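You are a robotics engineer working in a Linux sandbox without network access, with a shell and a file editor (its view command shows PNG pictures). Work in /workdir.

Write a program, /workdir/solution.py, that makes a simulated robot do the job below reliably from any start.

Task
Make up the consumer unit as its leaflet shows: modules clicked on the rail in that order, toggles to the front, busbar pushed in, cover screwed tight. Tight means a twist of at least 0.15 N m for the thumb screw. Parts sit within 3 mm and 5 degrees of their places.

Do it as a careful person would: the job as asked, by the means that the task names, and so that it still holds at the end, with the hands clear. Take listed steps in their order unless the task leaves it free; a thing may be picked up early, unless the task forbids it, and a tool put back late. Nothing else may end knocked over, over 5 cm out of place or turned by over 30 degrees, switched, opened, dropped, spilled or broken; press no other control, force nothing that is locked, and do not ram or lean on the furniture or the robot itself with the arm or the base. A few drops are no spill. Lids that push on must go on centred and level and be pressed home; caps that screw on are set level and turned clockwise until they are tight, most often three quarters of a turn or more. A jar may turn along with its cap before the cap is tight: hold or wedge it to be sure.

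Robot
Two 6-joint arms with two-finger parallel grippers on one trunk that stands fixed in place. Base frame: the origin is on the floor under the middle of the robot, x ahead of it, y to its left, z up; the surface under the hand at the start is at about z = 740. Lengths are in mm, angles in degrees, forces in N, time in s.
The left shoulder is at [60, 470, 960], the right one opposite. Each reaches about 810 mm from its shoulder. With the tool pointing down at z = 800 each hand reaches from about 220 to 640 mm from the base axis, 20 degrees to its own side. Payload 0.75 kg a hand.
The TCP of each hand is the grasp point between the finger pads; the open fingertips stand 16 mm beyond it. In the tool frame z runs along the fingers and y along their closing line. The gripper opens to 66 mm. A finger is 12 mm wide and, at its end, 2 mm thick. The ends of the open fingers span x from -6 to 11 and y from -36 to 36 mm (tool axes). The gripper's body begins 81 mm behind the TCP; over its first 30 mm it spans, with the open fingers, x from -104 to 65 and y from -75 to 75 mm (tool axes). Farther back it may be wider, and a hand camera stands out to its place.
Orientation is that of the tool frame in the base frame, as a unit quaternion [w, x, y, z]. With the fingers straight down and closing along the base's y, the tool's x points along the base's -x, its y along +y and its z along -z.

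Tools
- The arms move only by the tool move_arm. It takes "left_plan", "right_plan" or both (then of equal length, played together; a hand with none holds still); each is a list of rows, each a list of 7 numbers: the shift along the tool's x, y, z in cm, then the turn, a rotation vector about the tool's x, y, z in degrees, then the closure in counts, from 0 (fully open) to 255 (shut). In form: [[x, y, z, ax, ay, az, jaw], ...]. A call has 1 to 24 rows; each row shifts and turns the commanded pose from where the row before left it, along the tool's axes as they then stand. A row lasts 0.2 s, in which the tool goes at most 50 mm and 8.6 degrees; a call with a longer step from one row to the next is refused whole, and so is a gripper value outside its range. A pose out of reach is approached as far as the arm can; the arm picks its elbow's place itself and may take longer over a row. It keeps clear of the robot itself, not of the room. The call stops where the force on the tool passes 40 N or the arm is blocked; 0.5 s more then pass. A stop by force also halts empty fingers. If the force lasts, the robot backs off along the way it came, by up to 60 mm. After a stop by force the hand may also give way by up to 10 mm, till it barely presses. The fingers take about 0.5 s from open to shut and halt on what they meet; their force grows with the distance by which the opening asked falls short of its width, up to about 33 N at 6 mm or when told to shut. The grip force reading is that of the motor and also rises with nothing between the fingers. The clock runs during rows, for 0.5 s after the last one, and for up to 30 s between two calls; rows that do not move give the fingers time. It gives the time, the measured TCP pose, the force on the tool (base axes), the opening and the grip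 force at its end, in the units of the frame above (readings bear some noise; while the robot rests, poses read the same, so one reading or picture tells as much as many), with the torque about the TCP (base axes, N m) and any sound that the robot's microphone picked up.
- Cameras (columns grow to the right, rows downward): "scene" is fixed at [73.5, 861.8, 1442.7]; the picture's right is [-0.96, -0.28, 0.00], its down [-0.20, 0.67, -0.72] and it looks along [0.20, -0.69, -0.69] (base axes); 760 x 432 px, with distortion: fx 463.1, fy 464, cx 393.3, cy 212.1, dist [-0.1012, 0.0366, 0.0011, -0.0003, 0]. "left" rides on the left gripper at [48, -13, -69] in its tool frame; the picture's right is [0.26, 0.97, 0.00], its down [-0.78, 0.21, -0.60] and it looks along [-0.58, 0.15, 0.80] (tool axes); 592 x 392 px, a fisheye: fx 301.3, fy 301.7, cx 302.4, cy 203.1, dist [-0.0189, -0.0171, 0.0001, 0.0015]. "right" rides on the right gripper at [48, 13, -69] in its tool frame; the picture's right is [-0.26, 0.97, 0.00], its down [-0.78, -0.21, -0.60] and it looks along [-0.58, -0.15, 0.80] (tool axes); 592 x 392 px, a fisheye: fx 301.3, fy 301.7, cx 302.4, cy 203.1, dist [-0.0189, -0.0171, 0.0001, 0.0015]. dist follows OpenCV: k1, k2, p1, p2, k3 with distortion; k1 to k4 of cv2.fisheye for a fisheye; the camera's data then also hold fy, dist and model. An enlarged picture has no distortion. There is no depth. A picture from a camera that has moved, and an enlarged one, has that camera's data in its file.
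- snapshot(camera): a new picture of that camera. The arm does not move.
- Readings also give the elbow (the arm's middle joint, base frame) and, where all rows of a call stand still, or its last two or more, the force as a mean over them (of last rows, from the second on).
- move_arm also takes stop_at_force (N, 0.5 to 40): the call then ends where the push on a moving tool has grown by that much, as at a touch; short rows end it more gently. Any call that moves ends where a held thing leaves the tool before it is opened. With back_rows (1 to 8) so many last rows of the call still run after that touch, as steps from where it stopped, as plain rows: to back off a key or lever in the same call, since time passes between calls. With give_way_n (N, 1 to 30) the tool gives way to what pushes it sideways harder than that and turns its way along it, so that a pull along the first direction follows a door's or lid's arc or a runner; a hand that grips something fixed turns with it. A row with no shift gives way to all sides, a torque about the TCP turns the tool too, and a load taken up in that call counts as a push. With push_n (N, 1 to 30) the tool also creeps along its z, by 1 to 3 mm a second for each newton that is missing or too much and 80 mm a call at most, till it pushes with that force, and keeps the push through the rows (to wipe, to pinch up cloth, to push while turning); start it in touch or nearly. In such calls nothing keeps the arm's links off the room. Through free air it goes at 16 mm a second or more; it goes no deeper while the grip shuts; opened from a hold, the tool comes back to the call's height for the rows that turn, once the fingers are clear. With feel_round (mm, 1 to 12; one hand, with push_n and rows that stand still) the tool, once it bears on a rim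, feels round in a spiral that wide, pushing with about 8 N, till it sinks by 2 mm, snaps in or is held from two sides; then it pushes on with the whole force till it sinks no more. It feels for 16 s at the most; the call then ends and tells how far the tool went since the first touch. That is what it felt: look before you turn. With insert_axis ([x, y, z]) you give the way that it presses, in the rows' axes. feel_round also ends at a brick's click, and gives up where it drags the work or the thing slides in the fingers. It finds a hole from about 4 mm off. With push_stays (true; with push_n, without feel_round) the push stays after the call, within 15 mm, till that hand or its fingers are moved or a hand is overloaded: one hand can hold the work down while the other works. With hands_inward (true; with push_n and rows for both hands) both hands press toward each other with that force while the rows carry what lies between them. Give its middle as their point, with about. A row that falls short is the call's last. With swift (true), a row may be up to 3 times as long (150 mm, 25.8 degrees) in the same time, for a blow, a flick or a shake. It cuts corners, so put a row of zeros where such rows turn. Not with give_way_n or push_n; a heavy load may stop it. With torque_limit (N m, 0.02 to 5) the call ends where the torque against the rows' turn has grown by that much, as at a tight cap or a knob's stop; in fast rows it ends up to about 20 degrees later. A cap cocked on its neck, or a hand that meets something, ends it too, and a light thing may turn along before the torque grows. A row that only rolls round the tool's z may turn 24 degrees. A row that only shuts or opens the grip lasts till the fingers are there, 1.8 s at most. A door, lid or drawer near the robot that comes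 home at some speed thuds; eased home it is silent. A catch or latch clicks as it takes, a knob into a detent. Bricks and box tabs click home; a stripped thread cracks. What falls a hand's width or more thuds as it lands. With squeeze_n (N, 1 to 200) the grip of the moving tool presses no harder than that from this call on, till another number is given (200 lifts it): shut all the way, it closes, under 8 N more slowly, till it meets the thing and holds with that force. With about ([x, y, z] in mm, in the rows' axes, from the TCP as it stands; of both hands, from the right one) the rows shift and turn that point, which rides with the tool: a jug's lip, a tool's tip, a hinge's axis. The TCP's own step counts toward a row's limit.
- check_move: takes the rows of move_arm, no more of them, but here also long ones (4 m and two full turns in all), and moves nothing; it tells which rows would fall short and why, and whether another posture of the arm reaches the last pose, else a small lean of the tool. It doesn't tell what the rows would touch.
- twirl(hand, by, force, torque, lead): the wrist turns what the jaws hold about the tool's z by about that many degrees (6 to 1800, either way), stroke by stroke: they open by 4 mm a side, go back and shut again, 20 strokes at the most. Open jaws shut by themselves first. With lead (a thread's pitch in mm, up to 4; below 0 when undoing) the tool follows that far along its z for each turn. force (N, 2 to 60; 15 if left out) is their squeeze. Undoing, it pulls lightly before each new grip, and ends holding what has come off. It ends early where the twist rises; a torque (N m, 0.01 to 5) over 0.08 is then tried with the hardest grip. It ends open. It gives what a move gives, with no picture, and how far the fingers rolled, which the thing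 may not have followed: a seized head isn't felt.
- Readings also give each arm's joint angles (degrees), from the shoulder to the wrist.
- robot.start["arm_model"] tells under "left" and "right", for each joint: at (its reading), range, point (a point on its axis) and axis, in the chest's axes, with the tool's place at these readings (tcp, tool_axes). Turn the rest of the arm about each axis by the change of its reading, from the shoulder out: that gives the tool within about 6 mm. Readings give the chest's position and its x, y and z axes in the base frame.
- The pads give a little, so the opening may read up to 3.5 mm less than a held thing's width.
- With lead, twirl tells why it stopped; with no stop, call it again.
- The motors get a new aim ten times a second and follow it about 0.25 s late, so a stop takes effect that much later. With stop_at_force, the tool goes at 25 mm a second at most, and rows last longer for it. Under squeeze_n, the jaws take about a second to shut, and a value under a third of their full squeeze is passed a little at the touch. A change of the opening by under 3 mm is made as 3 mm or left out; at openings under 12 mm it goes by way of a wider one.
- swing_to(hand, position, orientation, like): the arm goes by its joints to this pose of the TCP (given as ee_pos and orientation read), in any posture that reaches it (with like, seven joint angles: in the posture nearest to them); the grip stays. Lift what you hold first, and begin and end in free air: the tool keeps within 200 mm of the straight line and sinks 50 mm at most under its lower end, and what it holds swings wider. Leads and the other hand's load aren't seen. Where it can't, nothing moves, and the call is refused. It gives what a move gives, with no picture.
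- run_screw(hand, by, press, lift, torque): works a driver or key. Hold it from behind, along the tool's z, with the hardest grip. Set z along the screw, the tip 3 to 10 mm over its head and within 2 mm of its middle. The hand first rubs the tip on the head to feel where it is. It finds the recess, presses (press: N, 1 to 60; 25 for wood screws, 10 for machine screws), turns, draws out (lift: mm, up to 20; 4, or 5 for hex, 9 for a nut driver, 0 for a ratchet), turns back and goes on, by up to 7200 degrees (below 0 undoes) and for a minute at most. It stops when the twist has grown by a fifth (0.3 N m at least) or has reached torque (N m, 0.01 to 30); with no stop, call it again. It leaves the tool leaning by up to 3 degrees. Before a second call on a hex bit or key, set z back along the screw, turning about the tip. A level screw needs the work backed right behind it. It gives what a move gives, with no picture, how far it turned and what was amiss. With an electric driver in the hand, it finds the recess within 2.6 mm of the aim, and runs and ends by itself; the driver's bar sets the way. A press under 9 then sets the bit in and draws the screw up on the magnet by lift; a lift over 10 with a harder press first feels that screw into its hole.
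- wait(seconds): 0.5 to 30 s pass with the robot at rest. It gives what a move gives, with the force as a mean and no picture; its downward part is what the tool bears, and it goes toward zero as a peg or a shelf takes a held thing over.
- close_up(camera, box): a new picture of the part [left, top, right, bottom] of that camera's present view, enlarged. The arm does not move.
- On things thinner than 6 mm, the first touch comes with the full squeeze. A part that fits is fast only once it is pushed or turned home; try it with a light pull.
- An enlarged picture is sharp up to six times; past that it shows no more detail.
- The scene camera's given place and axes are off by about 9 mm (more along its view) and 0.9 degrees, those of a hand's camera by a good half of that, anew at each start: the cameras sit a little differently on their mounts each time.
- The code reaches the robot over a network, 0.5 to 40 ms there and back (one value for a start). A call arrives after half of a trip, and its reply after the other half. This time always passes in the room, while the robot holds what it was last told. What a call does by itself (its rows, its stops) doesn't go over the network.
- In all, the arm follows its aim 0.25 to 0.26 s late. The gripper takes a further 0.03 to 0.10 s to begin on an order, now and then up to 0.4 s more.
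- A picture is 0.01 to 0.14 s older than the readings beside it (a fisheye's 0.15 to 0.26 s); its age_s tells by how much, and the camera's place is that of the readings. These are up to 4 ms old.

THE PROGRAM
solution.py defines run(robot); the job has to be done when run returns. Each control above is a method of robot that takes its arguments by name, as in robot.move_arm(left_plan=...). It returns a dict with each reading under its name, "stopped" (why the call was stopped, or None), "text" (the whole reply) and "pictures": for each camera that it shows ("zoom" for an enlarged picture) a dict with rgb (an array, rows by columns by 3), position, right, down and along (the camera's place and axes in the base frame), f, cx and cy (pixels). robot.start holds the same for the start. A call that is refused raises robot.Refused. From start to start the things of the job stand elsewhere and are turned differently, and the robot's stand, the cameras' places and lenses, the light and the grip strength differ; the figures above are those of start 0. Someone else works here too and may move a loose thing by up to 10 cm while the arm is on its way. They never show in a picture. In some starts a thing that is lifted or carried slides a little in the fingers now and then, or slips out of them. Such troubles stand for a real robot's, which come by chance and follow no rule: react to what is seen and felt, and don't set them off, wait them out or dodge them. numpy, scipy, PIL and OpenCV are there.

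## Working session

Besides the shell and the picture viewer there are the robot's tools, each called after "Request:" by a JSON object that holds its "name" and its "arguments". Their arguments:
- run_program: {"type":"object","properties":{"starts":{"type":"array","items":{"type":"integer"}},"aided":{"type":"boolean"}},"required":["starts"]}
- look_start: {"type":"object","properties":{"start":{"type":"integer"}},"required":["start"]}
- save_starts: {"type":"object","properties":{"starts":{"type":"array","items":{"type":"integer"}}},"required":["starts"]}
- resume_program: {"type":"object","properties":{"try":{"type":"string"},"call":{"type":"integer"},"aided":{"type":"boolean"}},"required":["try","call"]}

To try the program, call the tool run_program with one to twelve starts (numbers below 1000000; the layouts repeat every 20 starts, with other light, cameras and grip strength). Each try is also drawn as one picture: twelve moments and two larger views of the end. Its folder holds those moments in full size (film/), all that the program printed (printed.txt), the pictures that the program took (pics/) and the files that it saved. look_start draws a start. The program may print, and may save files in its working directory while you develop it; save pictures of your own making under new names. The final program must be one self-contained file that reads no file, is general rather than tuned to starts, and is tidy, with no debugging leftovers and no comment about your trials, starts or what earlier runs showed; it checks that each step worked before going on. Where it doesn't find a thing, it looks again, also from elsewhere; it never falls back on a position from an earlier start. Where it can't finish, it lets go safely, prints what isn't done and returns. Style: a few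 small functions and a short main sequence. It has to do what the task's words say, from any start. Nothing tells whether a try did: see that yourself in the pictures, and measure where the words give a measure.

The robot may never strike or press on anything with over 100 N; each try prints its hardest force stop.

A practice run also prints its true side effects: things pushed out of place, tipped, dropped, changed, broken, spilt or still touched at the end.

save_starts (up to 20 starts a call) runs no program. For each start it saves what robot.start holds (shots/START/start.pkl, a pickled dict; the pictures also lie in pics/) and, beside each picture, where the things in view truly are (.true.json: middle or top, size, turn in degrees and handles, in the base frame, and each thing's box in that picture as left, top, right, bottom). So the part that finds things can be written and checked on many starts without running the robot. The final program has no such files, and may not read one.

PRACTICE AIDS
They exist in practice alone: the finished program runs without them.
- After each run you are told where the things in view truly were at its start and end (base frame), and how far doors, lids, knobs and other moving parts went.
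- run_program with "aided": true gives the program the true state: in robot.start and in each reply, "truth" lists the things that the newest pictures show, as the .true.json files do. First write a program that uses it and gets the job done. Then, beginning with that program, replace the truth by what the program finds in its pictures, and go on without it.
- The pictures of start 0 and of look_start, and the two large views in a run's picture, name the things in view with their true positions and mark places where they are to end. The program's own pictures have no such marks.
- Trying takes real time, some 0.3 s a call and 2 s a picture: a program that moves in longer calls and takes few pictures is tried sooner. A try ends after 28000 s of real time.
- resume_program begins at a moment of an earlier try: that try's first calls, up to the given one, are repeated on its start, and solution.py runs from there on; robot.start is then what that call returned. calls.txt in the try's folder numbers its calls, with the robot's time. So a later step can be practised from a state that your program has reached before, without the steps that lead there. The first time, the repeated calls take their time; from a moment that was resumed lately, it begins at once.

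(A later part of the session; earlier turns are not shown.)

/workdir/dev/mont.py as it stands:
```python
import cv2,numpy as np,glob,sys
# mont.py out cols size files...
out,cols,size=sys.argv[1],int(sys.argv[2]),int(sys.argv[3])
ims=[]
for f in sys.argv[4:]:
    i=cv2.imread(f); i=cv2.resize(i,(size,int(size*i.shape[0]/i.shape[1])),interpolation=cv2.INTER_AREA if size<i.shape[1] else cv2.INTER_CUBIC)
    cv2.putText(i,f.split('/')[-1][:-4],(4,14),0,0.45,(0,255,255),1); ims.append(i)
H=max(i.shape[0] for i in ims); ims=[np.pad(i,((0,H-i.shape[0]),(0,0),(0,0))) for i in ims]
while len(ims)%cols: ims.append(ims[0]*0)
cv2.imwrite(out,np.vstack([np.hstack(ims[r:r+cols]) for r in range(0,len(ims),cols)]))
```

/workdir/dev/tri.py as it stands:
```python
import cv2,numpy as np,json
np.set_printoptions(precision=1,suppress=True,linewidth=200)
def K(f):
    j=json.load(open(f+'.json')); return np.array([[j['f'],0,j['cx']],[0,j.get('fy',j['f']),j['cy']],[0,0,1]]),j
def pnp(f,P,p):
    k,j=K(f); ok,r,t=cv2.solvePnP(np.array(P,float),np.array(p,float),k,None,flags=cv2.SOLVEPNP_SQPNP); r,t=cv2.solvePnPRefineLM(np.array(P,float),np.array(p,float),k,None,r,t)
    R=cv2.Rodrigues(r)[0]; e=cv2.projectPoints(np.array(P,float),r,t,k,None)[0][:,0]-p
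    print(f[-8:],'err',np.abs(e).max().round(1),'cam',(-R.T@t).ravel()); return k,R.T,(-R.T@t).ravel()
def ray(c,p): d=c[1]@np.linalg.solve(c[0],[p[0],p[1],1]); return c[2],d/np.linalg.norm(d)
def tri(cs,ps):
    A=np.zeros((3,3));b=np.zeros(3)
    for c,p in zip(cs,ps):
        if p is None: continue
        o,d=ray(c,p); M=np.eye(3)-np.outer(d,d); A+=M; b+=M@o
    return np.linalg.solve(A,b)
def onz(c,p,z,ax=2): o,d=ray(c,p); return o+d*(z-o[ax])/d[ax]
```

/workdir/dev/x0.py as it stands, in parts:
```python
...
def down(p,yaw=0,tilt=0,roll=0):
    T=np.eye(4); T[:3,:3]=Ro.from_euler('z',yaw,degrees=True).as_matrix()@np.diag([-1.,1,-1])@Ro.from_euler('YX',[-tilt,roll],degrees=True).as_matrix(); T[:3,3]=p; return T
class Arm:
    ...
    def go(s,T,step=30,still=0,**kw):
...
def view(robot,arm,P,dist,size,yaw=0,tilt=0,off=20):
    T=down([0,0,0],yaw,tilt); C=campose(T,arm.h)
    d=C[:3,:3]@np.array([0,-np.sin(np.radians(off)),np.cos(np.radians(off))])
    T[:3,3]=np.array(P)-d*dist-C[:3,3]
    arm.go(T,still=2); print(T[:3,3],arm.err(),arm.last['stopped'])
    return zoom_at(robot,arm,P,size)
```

```bash
cd /workdir; cat > dev/geo.py <<'EOF'
import numpy as np
import cv2
from scipy.spatial.transform import Rotation


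# ---------------------------------------------------------------- rigid motions

def turn(x=0.0, y=0.0, z=0.0):
    """The 4x4 pose of a rotation vector in degrees."""
    T = np.eye(4)
    T[:3, :3] = cv2.Rodrigues(np.radians([x, y, z]).astype(float))[0]
    return T


def shift(x=0.0, y=0.0, z=0.0):
    T = np.eye(4)
    T[:3, 3] = x, y, z
    return T


def inv(T):
    out = np.eye(4)
    out[:3, :3] = T[:3, :3].T
    out[:3, 3] = -T[:3, :3].T @ T[:3, 3]
    return out


def apply(T, points):
    return np.asarray(points, float) @ T[:3, :3].T + T[:3, 3]


def rotvec(T):
    return np.degrees(Rotation.from_matrix(T[:3, :3]).as_rotvec())


def gap(A, B):
    """Shift (mm) and turn (degrees) that lead from pose A to pose B, in the outer axes."""
    return np.r_[B[:3, 3] - A[:3, 3], rotvec(B @ inv(A))]


def nudge(T, step):
    """The pose that lies at the given gap from T."""
    out = turn(*step[3:]) @ T
    out[:3, 3] = T[:3, 3] + step[:3]
    return out


def yaw_of(T):
    return np.degrees(np.arctan2(T[1, 0], T[0, 0]))


def unit_vector(v):
    return v / np.linalg.norm(v, axis=-1, keepdims=True)


norm = np.linalg.norm
EOF
cat > dev/vis.py <<'EOF'
from geo import *


# ---------------------------------------------------------------- pictures and edge fits

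class View:
    """A picture with its lens. Points are given in the camera's frame."""

    def __init__(self, pic):
        self.rgb = np.asarray(pic['rgb'])
        self.img = cv2.GaussianBlur(np.log(self.rgb.astype(np.float32) + 25), (0, 0), 0.8)
        self.f = np.array([pic['f'], pic.get('fy', pic['f'])])
        self.c = np.array([pic['cx'], pic['cy']])
        self.lens = pic.get('model', 'pinhole')
        self.k = pic.get('dist')
        self.read = np.eye(4)
        self.read[:3, :3] = Rotation.from_matrix(np.c_[pic['right'], pic['down'], pic['along']]).as_matrix()
        self.read[:3, 3] = pic['position']

    def project(self, P):
        if self.lens == 'fisheye':
            r = np.hypot(P[..., 0], P[..., 1]) + 1e-9
            a = np.arctan2(r, P[..., 2])
            a = a * np.polyval([*self.k[3::-1], 1], np.minimum(a * a, 2))
            return P[..., :2] * (a / r)[..., None] * self.f + self.c
        xy = P[..., :2] / np.maximum(P[..., 2:], 1e-3)
        if self.lens == 'radial':
            r2 = np.minimum((xy ** 2).sum(-1, keepdims=True), 2)
            xy = xy * (1 + self.k[0] * r2 + self.k[1] * r2 ** 2)
        return xy * self.f + self.c

    def inside(self, uv, margin=3):
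        h, w = self.rgb.shape[:2]
        ok = (uv > margin).all(-1) & (uv[..., 0] < w - 1 - margin) & (uv[..., 1] < h - 1 - margin)
        return ok & (norm(uv - self.c, axis=-1) < 0.96 * self.f[0]) if self.lens == 'fisheye' else ok

    def sample(self, img, uv):
        uv = uv.astype(np.float32)
        flat = uv.reshape(-1, uv.shape[-2], 2) if uv.ndim > 2 else uv[None]
        out = cv2.remap(img, flat, None, cv2.INTER_LINEAR, borderMode=cv2.BORDER_REPLICATE)
        return out.reshape(uv.shape[:-1] + img.shape[2:])


class Shape:
    """Edge samples and solid boxes of a thing. Loops run anticlockwise as seen; their tone
    tells whether the inside is darker (-1), brighter (+1) or either (0)."""

    def __init__(self):
        self.P, self.D, self.tone = np.zeros((0, 3)), np.zeros((0, 3)), np.zeros(0)
        self.boxes = np.zeros((0, 2, 3))

    def add(self, P, D, tone):
        self.P = np.r_[self.P, P]
        self.D = np.r_[self.D, np.broadcast_to(D, P.shape)]
        self.tone = np.r_[self.tone, np.full(len(P), tone)]

    def path(self, points, tone=0, step=2.5):
        points = np.array(points, float)
        for a, b in zip(points, points[1:]):
            n = max(1, int(norm(b - a) / step + 0.123))
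            self.add(a + np.outer((np.arange(n) + 1) / (n + 1), b - a), unit_vector(b - a), tone)

    def rect(self, x0, x1, y0, y1, z, tone=0, step=2.5):
        self.path([(x0, y0, z), (x1, y0, z), (x1, y1, z), (x0, y1, z), (x0, y0, z)], tone, step)

    def ring(self, x, y, z, r, tone=0, n=12):
        a = np.arange(n) * 2 * np.pi / n
        self.add(np.c_[x + r * np.cos(a), y + r * np.sin(a), z + 0 * a], np.c_[-np.sin(a), np.cos(a), 0 * a], tone)

    def solid(self, x0, x1, y0, y1, z0, z1):
        self.boxes = np.r_[self.boxes, [[[x0, y0, z0], [x1, y1, z1]]]]

    def block(self, x0, x1, y0, y1, z0, z1, tone=0, step=2.5):
        """A solid box with its top and upright edges."""
        self.solid(x0, x1, y0, y1, z0, z1)
        self.rect(x0, x1, y0, y1, z1, tone, step)
        for x in x0, x1:
            for y in y0, y1:
                self.path([(x, y, z0), (x, y, z1)], 0, step)


def hidden(P, eye, boxes, grow):
    """Which points lie behind one of the boxes, as seen from the eye."""
    if not len(boxes):
        return np.zeros(len(P), bool)
    ray = (eye - P)[:, None] + 1e-9
    a, b = (boxes[:, 0] - grow - P[:, None]) / ray, (boxes[:, 1] + grow - P[:, None]) / ray
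    near, far = np.minimum(a, b).max(2), np.maximum(a, b).min(2)
    return ((near < far) & (far > 0) & (near < 1)).any(1)


def visible(view, T, P, shape, others):
    """Which points of a shape at T show; others are (shape, pose) pairs in the camera's frame."""
    Pc = apply(T, P)
    ok = view.inside(view.project(Pc)) & (Pc[:, 2] > 10)
    ok[ok] = ~hidden(P[ok], inv(T)[:3, 3], shape.boxes, -0.15)
    for other, To in others:
        back = inv(To)
        ok[ok] = ~hidden(apply(back, Pc[ok]), back[:3, 3], other.boxes, 0.7)
    return ok


def edge_marks(view, T, shape, others, reach):
    """For each visible sample: its index, the edge's normal in the picture, and the places
    along that normal and the strengths of the three best edges within reach pixels."""
    idx = np.flatnonzero(visible(view, T, shape.P, shape, others))
    uv = view.project(apply(T, shape.P[idx]))
    along = view.project(apply(T, shape.P[idx] + 0.5 * shape.D[idx])) - uv
    length = norm(along, axis=1)
    keep = length > 0.25 * np.median(length) if len(idx) else length > 0
    idx, uv, along = idx[keep], uv[keep], along[keep] / length[keep, None]
    normal = np.c_[along[:, 1], -along[:, 0]]
    if not len(idx):
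        return idx, normal, np.zeros((0, 3)), np.zeros((0, 3))
    steps = np.arange(-reach - 2, reach + 3)
    line = uv[:, None] + steps[:, None] * normal[:, None]
    profile = sum(view.sample(view.img, line + s * along[:, None]) for s in (-2, 0, 2)) / 3
    slope = profile[:, 2:] - profile[:, :-2]
    size = norm(slope, axis=2)
    left, mid, right = size[:, :-2], size[:, 1:-1], size[:, 2:]
    strength = np.where((mid >= left) & (mid > right), mid ** 2 / (mid ** 2 + 0.06 ** 2) * (0.7 + np.minimum(mid, 0.3)), 0)
    wrong = (slope[:, 1:-1] @ [0.25, 0.25, 0.5]) * shape.tone[idx, None] < 0
    strength = strength * np.where(wrong, 1 - np.abs(shape.tone[idx, None]), 1)
    place = steps[2:-2] + 0.5 * (left - right) / np.minimum(left - 2 * mid + right, -1e-6)
    best = np.argsort(-strength / (1 + (steps[2:-2] / (2 * reach)) ** 2), axis=1)[:, :3]
    place = np.take_along_axis(place, best, 1) + (uv * normal).sum(1, keepdims=True)
    return idx, normal, place, np.take_along_axis(strength, best, 1)


def edge_rows(view, Pc, normal, place, strength, sigma):
    """Soft matches of samples to their edges: miss (pixels), weight, and pixels per mm of shift."""
    now = (view.project(Pc) * normal).sum(1)
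    miss = place - now[:, None]
    w = strength * np.exp(-0.5 * np.minimum((miss / sigma) ** 2, 60))
    total = w.sum(1)
    slope = np.stack([(view.project(Pc + 0.05 * e) * normal).sum(1) - now for e in np.eye(3)], 1) / 0.05
    return (w * miss).sum(1) / (total + 1e-12), total / (total + 0.25), slope


def fit(view, shape, T, reaches=(10, 5, 3), others=(), prior=None):
    """Refines the pose T of a shape in the camera's frame on the picture's edges. A prior is
    (pose, six spreads in mm and degrees along that pose's axes).
    Gives the pose, the share of visible edges that were found, and their number."""
    anchor, spread = prior or (T, (20, 20, 20, 10, 10, 10))
    axes = np.kron(np.eye(2), anchor[:3, :3])
    stiff = axes @ np.diag(1 / np.square(spread)) @ axes.T
    for reach in reaches:
        idx, normal, place, strength = edge_marks(view, T, shape, others, reach)
        if len(idx) < 10:
            return T, 0.0, 0
        for sigma in np.geomspace(0.6 * reach, max(0.7, 0.2 * reach), 5):
            Pc = apply(T, shape.P[idx])
            miss, w, slope = edge_rows(view, Pc, normal, place, strength, sigma)
            J = np.c_[slope, np.radians(np.cross(Pc - T[:3, 3], slope))]
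            Jw = J.T * w / (1.5 * sigma) ** 2
            T = nudge(T, np.linalg.solve(Jw @ J + stiff, Jw @ miss + stiff @ gap(T, anchor)))
    w = edge_rows(view, apply(T, shape.P[idx]), normal, place, strength, 0.9)[1]
    return T, w.mean() / 0.8, len(idx)
EOF
cat > dev/tools.py <<'EOF'
import json,sys,glob,pickle
from vis import *
np.set_printoptions(precision=2,suppress=True,linewidth=200)
def load(f):
    f=f[:-4] if f.endswith('.png') else f
    j=json.load(open(f+'.json')); j['rgb']=cv2.imread(f+'.png')[:,:,::-1].copy(); v=View(j); v.name=f; return v
def draw(view,items,scale=1.5,others=()):
    im=cv2.resize(view.rgb[:,:,::-1],None,fx=scale,fy=scale,interpolation=cv2.INTER_CUBIC)
    for shape,T in items:
        ot=[(s,t) for s,t in items if t is not T]+list(others)
        idx,normal,place,st=edge_marks(view,T,shape,ot,3)
        if not len(idx): continue
        w=edge_rows(view,apply(T,shape.P[idx]),normal,place,st,0.9)[1]
        uv=(view.project(apply(T,shape.P[idx]))+.5)*scale-.5
        for p,ww in zip(uv,w): cv2.circle(im,(int(round(p[0]*16)),int(round(p[1]*16))),18,(0,255,0) if ww>.4 else (255,0,255),-1,cv2.LINE_AA,4)
    return im
def sheet(ims,cols,out='/workdir/tmp/a.png'):
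    H=max(i.shape[0] for i in ims); W=max(i.shape[1] for i in ims)
    ims=[np.pad(i,((0,H-i.shape[0]),(0,W-i.shape[1]),(0,0))) for i in ims]
    while len(ims)%cols: ims.append(ims[0]*0)
    cv2.imwrite(out,np.vstack([np.hstack(ims[r:r+cols]) for r in range(0,len(ims),cols)]))
def pnp(view,P,p):
    k=np.array([[view.f[0],0,view.c[0]],[0,view.f[1],view.c[1]],[0,0,1]]);P=np.array(P,float);p=np.array(p,float)
    ok,r,t=cv2.solvePnP(P,p,k,None,flags=cv2.SOLVEPNP_SQPNP); r,t=cv2.solvePnPRefineLM(P,p,k,None,r,t)
    T=np.eye(4);T[:3,:3]=cv2.Rodrigues(r)[0];T[:3,3]=t.ravel(); return T
def bundle(obs,make,par,free,reaches=(8,5,3,3),sd=2.0):
    """obs: list of [view,T,variant]; make(par,variant)->Shape"""
    par=dict(par); p0=dict(par); n=len(free)
    for reach in reaches:
        marks=[edge_marks(v,T,make(par,var),(),reach) for v,T,var in obs]
        for sigma in np.geomspace(.6*reach,max(.7,.2*reach),4):
            N=n+6*len(obs); H=np.zeros((N,N)); g=np.zeros(N); cache={}
            for i,((v,T,var),(idx,normal,place,st)) in enumerate(zip(obs,marks)):
                if var not in cache:
                    s=make(par,var); cache[var]=(s,[(make({**par,k:par[k]+1e-5},var).P-s.P)/1e-5 for k in free])
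                s,dP=cache[var]
                if len(idx)==0 or idx.max()>=len(s.P): continue
                Pc=apply(T,s.P[idx]); miss,w,slope=edge_rows(v,Pc,normal,place,st,sigma)
                J=np.zeros((len(idx),N)); J[:,n+6*i:n+6*i+6]=np.c_[slope,np.radians(np.cross(Pc-T[:3,3],slope))]
                for k in range(n): J[:,k]=((dP[k][idx]@T[:3,:3].T)*slope).sum(1)
                Jw=J.T*w/sigma**2; H+=Jw@J; g+=Jw@miss
            H+=np.diag([1/sd**2]*n+[1/20**2]*(N-n)); g[:n]+=[(p0[k]-par[k])/sd**2 for k in free]
            x=np.linalg.solve(H,g); npar={**par,**{k:par[k]+x[j] for j,k in enumerate(free)}}
            for i,o in enumerate(obs): o[1]=nudge(o[1],x[n+6*i:n+6*i+6])
            same=all(len(make(npar,var).P)==len(cache[var][0].P) for var in cache); par=npar
            if not same: break
    C=np.sqrt(np.diag(np.linalg.inv(H)))
    print(', '.join(f'{k}={par[k]:.2f}'+(f'(±{C[j]:.1f})' if C[j]>.15 else '') for j,k in enumerate(free)))
    return par
EOF
cat > tmp/unit.py <<'EOF'
import sys; sys.path.insert(0,'dev')
from tools import *
D='runs/007_start0/pics/'
def make(p,var=None):
    s=Shape(); g=type('o',(),p)
    s.rect(-125,125,-95,95,g.h,.7,5); s.rect(-125+g.t,125-g.t,-95+g.t,95-g.t,g.h,-.7,5)
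    s.rect(-125,125,-95,95,0,0,8)
    s.solid(-125,125,-95,95,0,4)
    for a in (-1,1):
        s.solid(*sorted([a*125,a*(125-g.t)]),-95,95,0,g.h); s.solid(-125,125,*sorted([a*95,a*(95-g.t)]),0,g.h)
        s.ring(a*g.px,g.py,g.pz,g.pr,.7); s.ring(a*g.px,g.py,g.pz,g.pi,-1)
        s.solid(a*g.px-5,a*g.px+5,g.py-5,g.py+5,0,g.pz)
        s.block(*sorted([a*g.e0,a*g.e1]),g.ry-g.ew,g.ry+g.ew,g.rz,g.ez,0)
    s.solid(-105,105,g.ry-g.rw,g.ry+g.rw,g.rz-2,g.rz)
    for a in (-1,1): s.path([(-100,g.ry+a*g.rw,g.rz),(100,g.ry+a*g.rw,g.rz)],0,4)
    for i in range(10):
        x=g.s0+i*g.sp; s.rect(x-g.sl,x+g.sl,g.ry-g.sw,g.ry+g.sw,g.rz,-1,2)
    for x in (g.r0,g.r1): s.block(x-g.rt,x+g.rt,g.ra,g.rb,4,g.rh,.5)
    for x in (g.b0,g.b1):
        s.block(x-g.bl,x+g.bl,g.by-g.bw,g.by+g.bw,4,g.bz)
        s.block(x-g.cl,x+g.cl,g.by-g.cw,g.by+g.cw,g.bz,g.cz)
    return s
par=dict(h=20,t=3,px=86,py=-73,pz=55,pr=6,pi=3,e0=100,e1=104,ry=15,ew=22,rz=17,ez=30,rw=17.5,s0=-90,sp=20,sl=6,sw=2.6,r0=-34.5,r1=49,rt=3.5,ra=-75,rb=-28,rh=26,b0=-55,b1=57,bl=38,bw=6,by=77,bz=14,cl=35,cw=4,cz=21)
v6,v8,v3=load(D+'006_zoom'),load(D+'008_zoom'),load(D+'003_zoom')
h=20;FR,FL,BL,BR=[125,-95,h],[-125,-95,h],[-125,95,h],[125,95,h]
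obs=[[v6,pnp(v6,[FL,BL,BR,FR],[(170,20),(534,125),(385,495),(151,454)]),0],[v8,pnp(v8,[FR,BR,BL,FL],[(403,12),(58,168),(237,509),(467,445)]),0],
[v3,pnp(v3,[FR,FL,BL,[86,-73,55],[-90,15,17],[90,15,17]],[(112,105),(534,205),(437,496),(166,150),(423,378),(155,324)]),0]]
par=bundle(obs,make,par,list(par),(6,5,4,3,3))
U=shift(303,163,749)@turn(z=-91)
for v,T,_ in obs: print(gap(v.read,U@inv(T)))
for n in ['011','013','016','018','021']:
    v=load(D+n+'_zoom'); best=None
    ref=obs[0] if n in('016','018') else obs[2]
    T0=inv(v.read)@ref[0].read@ref[1]
    rng=np.random.default_rng(0)
    for k in range(30):
        r=fit(v,make(par),nudge(T0,rng.normal(size=6)*[4,4,4,1,1,1]),(30,15,8,4,3))
        if best is None or r[1]>best[1]: best=r
    print(n,best[1:],gap(v.read,U@inv(best[0])))
    if best[1]>.5: obs.append([v,best[0],0])
par=bundle(obs,make,par,list(par),(6,5,4,3,3))
sheet([draw(v,[(make(par),T)],1) for v,T,_ in obs[:6]],3)
pickle.dump(par,open('tmp/unitpar.pkl','wb'))
EOF
time python3 tmp/unit.py
```

```text
h=18.29(±0.8), t=3.82, px=84.99, py=-71.99(±0.2), pz=56.52(±0.9), pr=6.86, pi=2.60, e0=99.90, e1=104.36, ry=14.91, ew=21.89, rz=16.40(±0.8), ez=29.39(±0.8), rw=17.32, s0=-90.05(±0.2), sp=20.00, sl=5.90, sw=2.37, r0=-34.92, r1=49.97, rt=3.52, ra=-75.55(±0.2), rb=-27.13(±0.2), rh=26.84(±0.8), b0=-55.42, b1=55.42, bl=39.22, bw=4.42(±0.2), by=75.74(±0.2), bz=16.56(±0.9), cl=36.89, cw=4.24, cz=18.98(±0.9)
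[-0.93  4.05 -2.9   0.03 -0.11 -4.2 ]
[-3.71 -5.76 -2.62 -0.5   0.65 -4.26]
[-5.93 -0.63 -1.45 -1.21  0.45 -4.22]
011 (np.float64(0.8377916747899842), 245) [-8.01 -0.71 -3.55 -0.13 -0.45 -4.06]
013 (np.float64(0.8620802270732247), 233) [-8.82 -0.38 -4.18 -0.05 -0.28 -3.95]
016 (np.float64(0.7454040349046543), 329) [-2.78  3.23  1.01  0.93 -2.   -3.53]
018 (np.float64(0.860462750634949), 290) [ 0.57  4.59 -4.43  0.19 -1.09 -3.72]
021 (np.float64(0.8361848089747451), 252) [ 3.89  2.96 -0.72 -2.53  2.86 -3.78]
h=18.46(±0.2), t=3.68, px=84.93, py=-72.01, pz=57.14(±0.3), pr=6.85, pi=2.61, e0=100.13, e1=103.82, ry=14.86, ew=22.26, rz=17.09(±0.2), ez=29.92(±0.3), rw=17.21, s0=-90.04, sp=20.00, sl=5.98, sw=2.48, r0=-34.87, r1=49.85, rt=3.52, ra=-75.82, rb=-27.39, rh=27.21(±0.2), b0=-54.91, b1=54.90, bl=39.79, bw=4.29, by=75.97, bz=15.89(±0.3), cl=37.30, cw=4.76, cz=17.03(±0.2)
real	0m9.737s
user	0m12.107s
sys	0m0.216s
```

View /workdir/tmp/a.png

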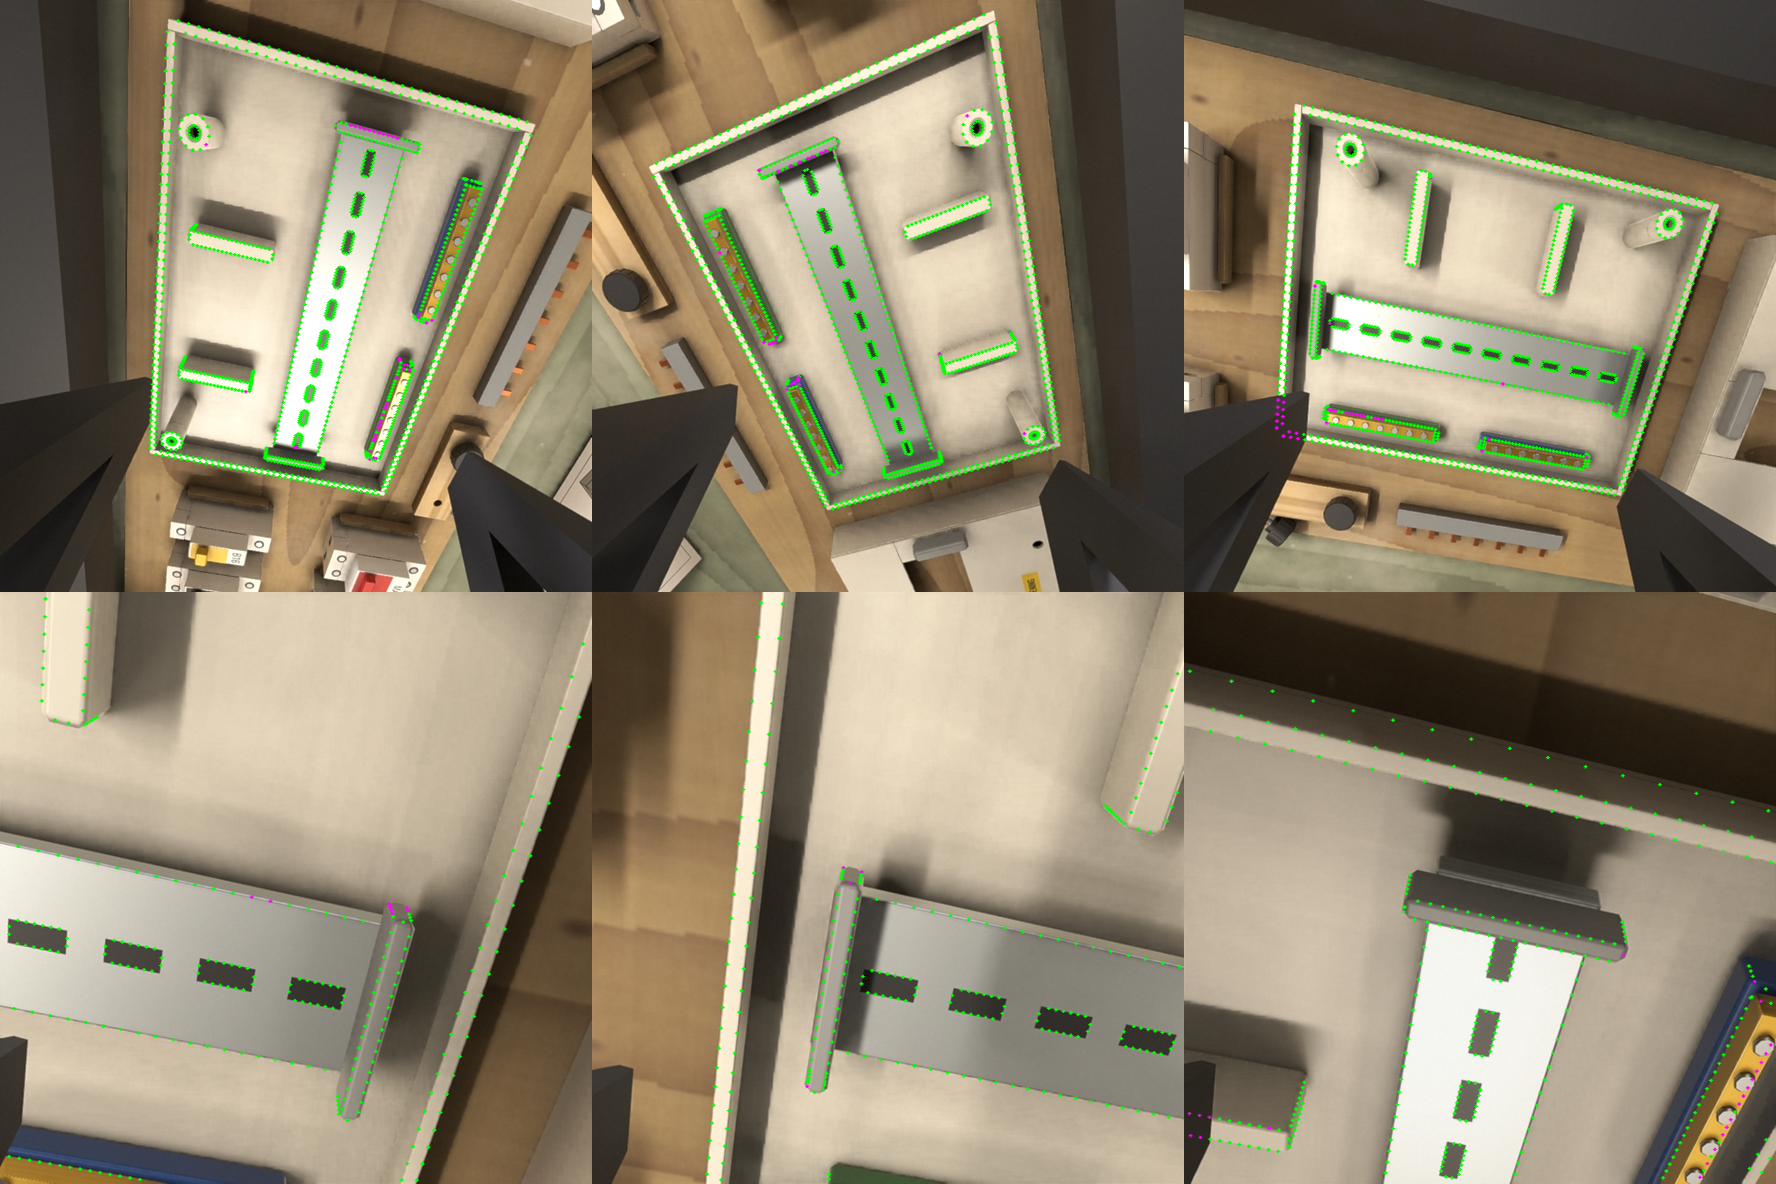

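```bash
cd /workdir; cat > tmp/t.py <<'EOF'
import sys; sys.path.insert(0,'dev')
from tri import *
D='runs/007_start0/pics/'
w=17.7;h=0
Q=[[w,-41,h],[-w,-41,h],[-w,41,h],[w,41,h]]
a=pnp(D+'037_zoom',Q,[(421,165),(521,304),(256,526),(158,425)])
b=pnp(D+'035_zoom',Q,[(174,147),(352,97),(418,450),(288,482)])
for n,p,q in [('label f+',(344,249),(210,294)),('label f-',(449,385),(383,247)),('label b-',(345,472),(406,379)),('label b+',(238,351),(255,420)),('ring+',(413,230),(230,186)),('ring-',(465,301),(318,156)),
('nose b-',(301,509),(418,427)),('nose b+',(191,400),(274,469)),('tog b+',(295,308),(233,374)),('tog b-',(399,430),(388,329)),('tog f+',(329,277),(228,318)),('tog f-',(426,404),(384,276))]:
    print(n,tri([a,b],[p,q]))
print(onz(a,(205,428),0),onz(a,(257,484),0))
print('cover')
C=[[125,-95,0],[-125,-95,0],[-125,95,0]]
a=pnp(D+'028_zoom',C+[[85,-72,0],[-85,-72,0]],[(119,105),(534,204),(440,489),(185,168),(460,231)])
b=pnp(D+'031_zoom',[[-125,95,0],[125,95,0],[85,-72,0],[-85,-72,0]],[(545,162),(346,497),(158,389),(227,105)])
for p in [(148,277),(450,341),(433,411),(142,356),(235,190),(411,230),(406,254),(231,215)]: print(onz(a,p,0))
for n,p,q in [('hL f',(486,333),(354,76)),('hL b',(468,398),(430,121)),('hR f',(115,254),(216,452)),('hR b',(111,328),(268,472))]: print(n,tri([a,b],[p,q]))
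print('bus')
Q=[[65,-7,0],[-65,-7,0],[-65,7,0],[65,7,0]]
a=pnp(D+'021_zoom',Q,[(93,283),(513,367),(503,411),(89,330)])
b=pnp(D+'023_zoom',Q,[(231,503),(309,105),(363,117),(262,509)])
for n,p,q in [('t0',(126,371),(295,484)),('t3',(296,404),(331,361)),('t6',(457,433),(388,173))]: print(n,tri([a,b],[p,q]))
EOF
python3 tmp/t.py
cat > solution.py <<'EOF'
import sys; sys.path.insert(0,'/workdir/dev')
from x0 import *
def run(robot):
    a=Arm(robot,'left'); b=Arm(robot,'right')
    L=[t for t in robot.start['truth'] if t['tilt']>0][0]; P=L['centre']
    a.go(down([250,400,1050]))
    view(robot,b,P,220,130,0,0)
    view(robot,b,P,220,130,80,10)
    view(robot,b,P,220,130,-80,20)
    view(robot,b,P,220,130,40,40)
    view(robot,b,P,220,130,-60,0)
    robot.snapshot(camera='scene')
EOF
```

```text
037_zoom err 1.4 cam [ 22.9 -36.  189. ]
035_zoom err 3.0 cam [-20.7 -83.7 174.9]
label f+ [ 16.7 -20.2  18.7]
label f- [-18.  -19.7  16.9]
label b- [-18.    9.9  15.9]
label b+ [16.7  9.2 18.7]
ring+ [  9.4 -32.3   0.5]
ring- [ -9.2 -32.3  -0.8]
nose b- [-18.8  24.7  12.8]
nose b+ [16.5 24.7 16.8]
tog b+ [15.5 -7.3 27.7]
tog b- [-16.4  -7.1  24.9]
tog f+ [ 14.8 -14.7  18.7]
tog f- [-17.5 -13.8  16.9]
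[ 9.3 32.6  0. ] [-9.3 32.9  0. ]
cover
028_zoom err 0.2 cam [ 21.5  -9.  329. ]
031_zoom err 0.5 cam [-93.6 -40.  315.6]
[100.9  -9.1   0. ]
[-99.3  -8.2   0. ]
[-102.2   39.3   -0. ]
[100.4  39.9   0. ]
[ 54.7 -66.7   0. ]
[-54.9 -66.7   0. ]
[-55.6 -53.2   0. ]
[ 55.  -53.2   0. ]
hL f [-118.4  -17.4    7.1]
hL b [-116.1   24.1   17.1]
hR f [122.4 -18.3  -1.4]
hR b [119.5  24.8   7.3]
bus
021_zoom err 1.1 cam [  8.6  34.6 196. ]
023_zoom err 2.0 cam [-76.  -17.4 178.2]
t0 [52.7 16.5 -2.8]
t3 [-0.3 16.6 -0.5]
t6 [-53.9  16.9  -3.4]
```

Request:
{"name": "run_program", "arguments": {"starts": [6,13,9], "aided": true}}

```text
start 6: the program ran to its end; ended at 21 s after 12 calls; force stops 0; side effects: none; picture: runs/008_start6/film.png
truly, at the start (base frame, mm): consumer unit middle [298.0, 120.0, 779.0], turned -90.0 degrees; comb busbar middle [448.0, 150.0, 756.0], turned -90.0 degrees; unit cover middle [308.0, 405.0, 778.0], turned -90.0 degrees; red main switch middle [317.0, -286.0, 767.0], turned -65.0 degrees; black trip switch middle [268.0, -120.0, 785.0], turned -90.0 degrees; blue breaker middle [403.0, -180.0, 785.0], turned -90.0 degrees; yellow breaker middle [403.0, -275.0, 785.0], turned -90.0 degrees; blue breaker middle [268.0, -230.0, 785.0], turned -90.0 degrees; green breaker middle [403.0, -130.0, 785.0], turned -90.0 degrees; yellow breaker middle [268.0, -60.0, 785.0], turned -90.0 degrees; green breaker middle [268.0, -180.0, 785.0], turned -90.0 degrees; blank module middle [403.0, -230.0, 781.0], turned -90.0 degrees; thumb screw middle [443.0, 45.0, 765.0], turned -90.0 degrees; thumb screw middle [443.0, -8.0, 765.0], turned -90.0 degrees; consumer unit kit board middle [328.0, 120.0, 751.0], turned -90.0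 degrees; consumer unit leaflet middle [640.0, 36.0, 873.0], turned -84.0 degrees
truly, at the end (base frame, mm): consumer unit middle [298.0, 120.0, 779.0], turned -90.0 degrees; comb busbar middle [448.0, 150.0, 756.0], turned -90.0 degrees; unit cover middle [308.0, 405.0, 778.0], turned -90.0 degrees; red main switch middle [317.0, -286.0, 767.0], turned -65.0 degrees; black trip switch middle [268.0, -120.0, 785.0], turned -90.0 degrees; blue breaker middle [403.0, -180.0, 785.0], turned -90.0 degrees; yellow breaker middle [403.0, -275.0, 785.0], turned -90.0 degrees; blue breaker middle [268.0, -230.0, 785.0], turned -90.0 degrees; green breaker middle [403.0, -130.0, 785.0], turned -90.0 degrees; yellow breaker middle [268.0, -60.0, 785.0], turned -90.0 degrees; green breaker middle [268.0, -180.0, 785.0], turned -90.0 degrees; blank module middle [403.0, -230.0, 781.0], turned -90.0 degrees; thumb screw middle [443.0, 45.0, 765.0], turned -90.0 degrees; thumb screw middle [443.0, -8.0, 765.0], turned -90.0 degrees; consumer unit kit board middle [328.0, 120.0, 751.0], turned -90.0 degrees; consumer unit leaflet middle [640.0, 36.0, 873.0], turned -84.0 degrees
[ 303.21 -283.57  908.58] [ 1.09  0.67 -1.48 -0.46  0.46 -0.11] None
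[ 307.98 -323.17  904.03] [ 0.62  0.27 -2.33  0.05  0.31 -0.15] None
[ 308.74 -225.12  895.32] [ 0.46 -0.38  2.48  0.26 -0.64  0.26] None
[ 237.63 -349.43  866.59] [ 6.07 10.03  1.81  0.44  0.54 -7.01] None
[ 312.21 -272.84  908.58] [13.09 -2.36  3.72  0.62  0.84 -6.74] None

start 13: the program ran to its end; ended at 20 s after 12 calls; force stops 0; side effects: none; picture: runs/008_start13/film.png
truly, at the start (base frame, mm): consumer unit middle [303.0, 269.0, 779.0], turned -92.0 degrees; comb busbar middle [454.0, 294.0, 756.0], turned -92.0 degrees; unit cover middle [353.0, 550.0, 778.0], turned 76.0 degrees; red main switch middle [297.0, -160.0, 765.0], turned -92.0 degrees; black trip switch middle [266.0, 30.0, 785.0], turned -92.0 degrees; blue breaker middle [399.0, -35.0, 785.0], turned -92.0 degrees; yellow breaker middle [396.0, -130.0, 785.0], turned -92.0 degrees; blue breaker middle [262.0, -80.0, 785.0], turned -92.0 degrees; green breaker middle [400.0, 15.0, 785.0], turned -92.0 degrees; yellow breaker middle [267.0, 90.0, 785.0], turned -92.0 degrees; green breaker middle [264.0, -30.0, 785.0], turned -92.0 degrees; blank module middle [397.0, -85.0, 781.0], turned -92.0 degrees; thumb screw middle [446.0, 189.0, 765.0], turned -92.0 degrees; thumb screw middle [444.0, 136.0, 765.0], turned -92.0 degrees; consumer unit kit board middle [333.0, 268.0, 751.0], turned -92.0 degrees; consumer unit leaflet middle [628.0, 268.0, 873.0], turned -93.0 degrees
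truly, at the end (base frame, mm): consumer unit middle [303.0, 269.0, 779.0], turned -92.0 degrees; comb busbar middle [454.0, 294.0, 756.0], turned -92.0 degrees; unit cover middle [353.0, 550.0, 778.0], turned 76.0 degrees; red main switch middle [297.0, -160.0, 765.0], turned -92.0 degrees; black trip switch middle [266.0, 30.0, 785.0], turned -92.0 degrees; blue breaker middle [399.0, -35.0, 785.0], turned -92.0 degrees; yellow breaker middle [396.0, -130.0, 785.0], turned -92.0 degrees; blue breaker middle [262.0, -80.0, 785.0], turned -92.0 degrees; green breaker middle [400.0, 15.0, 785.0], turned -92.0 degrees; yellow breaker middle [267.0, 90.0, 785.0], turned -92.0 degrees; green breaker middle [264.0, -30.0, 785.0], turned -92.0 degrees; blank module middle [397.0, -85.0, 781.0], turned -92.0 degrees; thumb screw middle [446.0, 189.0, 765.0], turned -92.0 degrees; thumb screw middle [444.0, 136.0, 765.0], turned -92.0 degrees; consumer unit kit board middle [333.0, 268.0, 751.0], turned -92.0 degrees
[ 283.21 -157.57  906.58] [ 0.09  1.07 -4.38 -0.46  0.46  0.23] None
[ 287.98 -197.17  902.03] [ 0.02  0.47 -2.43 -0.35  0.42 -0.06] None
[288.74 -99.12 893.32] [-1.24  0.52  4.98  0.33 -0.53  0.4 ] None
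[ 217.63 -223.43  864.59] [ 0.67  2.63  1.21  0.11 -0.57 -0.06] None
[ 292.21 -146.84  906.58] [-2.31 -2.36  4.52  0.34 -0.33  0.25] None

start 9: the program ran to its end; ended at 17 s after 12 calls; force stops 0; side effects: none; picture: runs/008_start9/film.png
truly, at the start (base frame, mm): consumer unit middle [398.0, 268.0, 779.0], turned -92.0 degrees; comb busbar middle [529.0, 301.0, 756.0], turned -83.0 degrees; unit cover middle [419.0, 553.0, 778.0], turned -92.0 degrees; red main switch middle [569.0, -60.0, 766.0], turned -2.0 degrees; black trip switch middle [513.0, 73.0, 785.0], turned -92.0 degrees; blue breaker middle [491.0, -36.0, 785.0], turned -92.0 degrees; yellow breaker middle [487.0, -131.0, 785.0], turned -92.0 degrees; blue breaker middle [354.0, -80.0, 785.0], turned -92.0 degrees; green breaker middle [493.0, 14.0, 785.0], turned -92.0 degrees; yellow breaker middle [361.0, 89.0, 785.0], turned -92.0 degrees; green breaker middle [356.0, -30.0, 785.0], turned -92.0 degrees; blank module middle [489.0, -86.0, 781.0], turned -92.0 degrees; thumb screw middle [540.0, 188.0, 765.0], turned -92.0 degrees; thumb screw middle [538.0, 135.0, 765.0], turned -92.0 degrees; consumer unit kit board middle [428.0, 267.0, 751.0], turned -92.0 degrees
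truly, at the end (base frame, mm): consumer unit middle [398.0, 268.0, 779.0], turned -92.0 degrees; comb busbar middle [529.0, 301.0, 756.0], turned -83.0 degrees; unit cover middle [419.0, 553.0, 778.0], turned -92.0 degrees; red main switch middle [569.0, -60.0, 766.0], turned -2.0 degrees; black trip switch middle [513.0, 73.0, 785.0], turned -92.0 degrees; blue breaker middle [491.0, -36.0, 785.0], turned -92.0 degrees; yellow breaker middle [487.0, -131.0, 785.0], turned -92.0 degrees; blue breaker middle [354.0, -80.0, 785.0], turned -92.0 degrees; green breaker middle [493.0, 14.0, 785.0], turned -92.0 degrees; yellow breaker middle [361.0, 89.0, 785.0], turned -92.0 degrees; green breaker middle [356.0, -30.0, 785.0], turned -92.0 degrees; blank module middle [489.0, -86.0, 781.0], turned -92.0 degrees; thumb screw middle [540.0, 188.0, 765.0], turned -92.0 degrees; thumb screw middle [538.0, 135.0, 765.0], turned -92.0 degrees; consumer unit kit board middle [428.0, 267.0, 751.0], turned -92.0 degrees; consumer unit leaflet middle [742.0, 269.0, 873.0], turned -90.0 degrees
[555.21 -57.57 907.58] [-91.21 -10.73  56.32   0.     0.23   0.23] None
[559.98 -97.17 903.03] [-90.98  -9.63  35.67  -1.07   1.46   0.01] None
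[560.74   0.88 894.32] [-92.44 -48.98  57.18  -0.02   5.47  61.34] None
[ 489.63 -123.43  865.59] [ 48.97 -47.77  54.61  -0.06   5.63  61.32] None
[564.21 -46.84 907.58] [-44.31 -48.26  44.72   6.12  -6.3   85.92] None
```

```bash
cd /workdir; python3 dev/mont.py tmp/a.png 5 380 runs/008*/pics/*zoom.png
```

```text
(no output)
```

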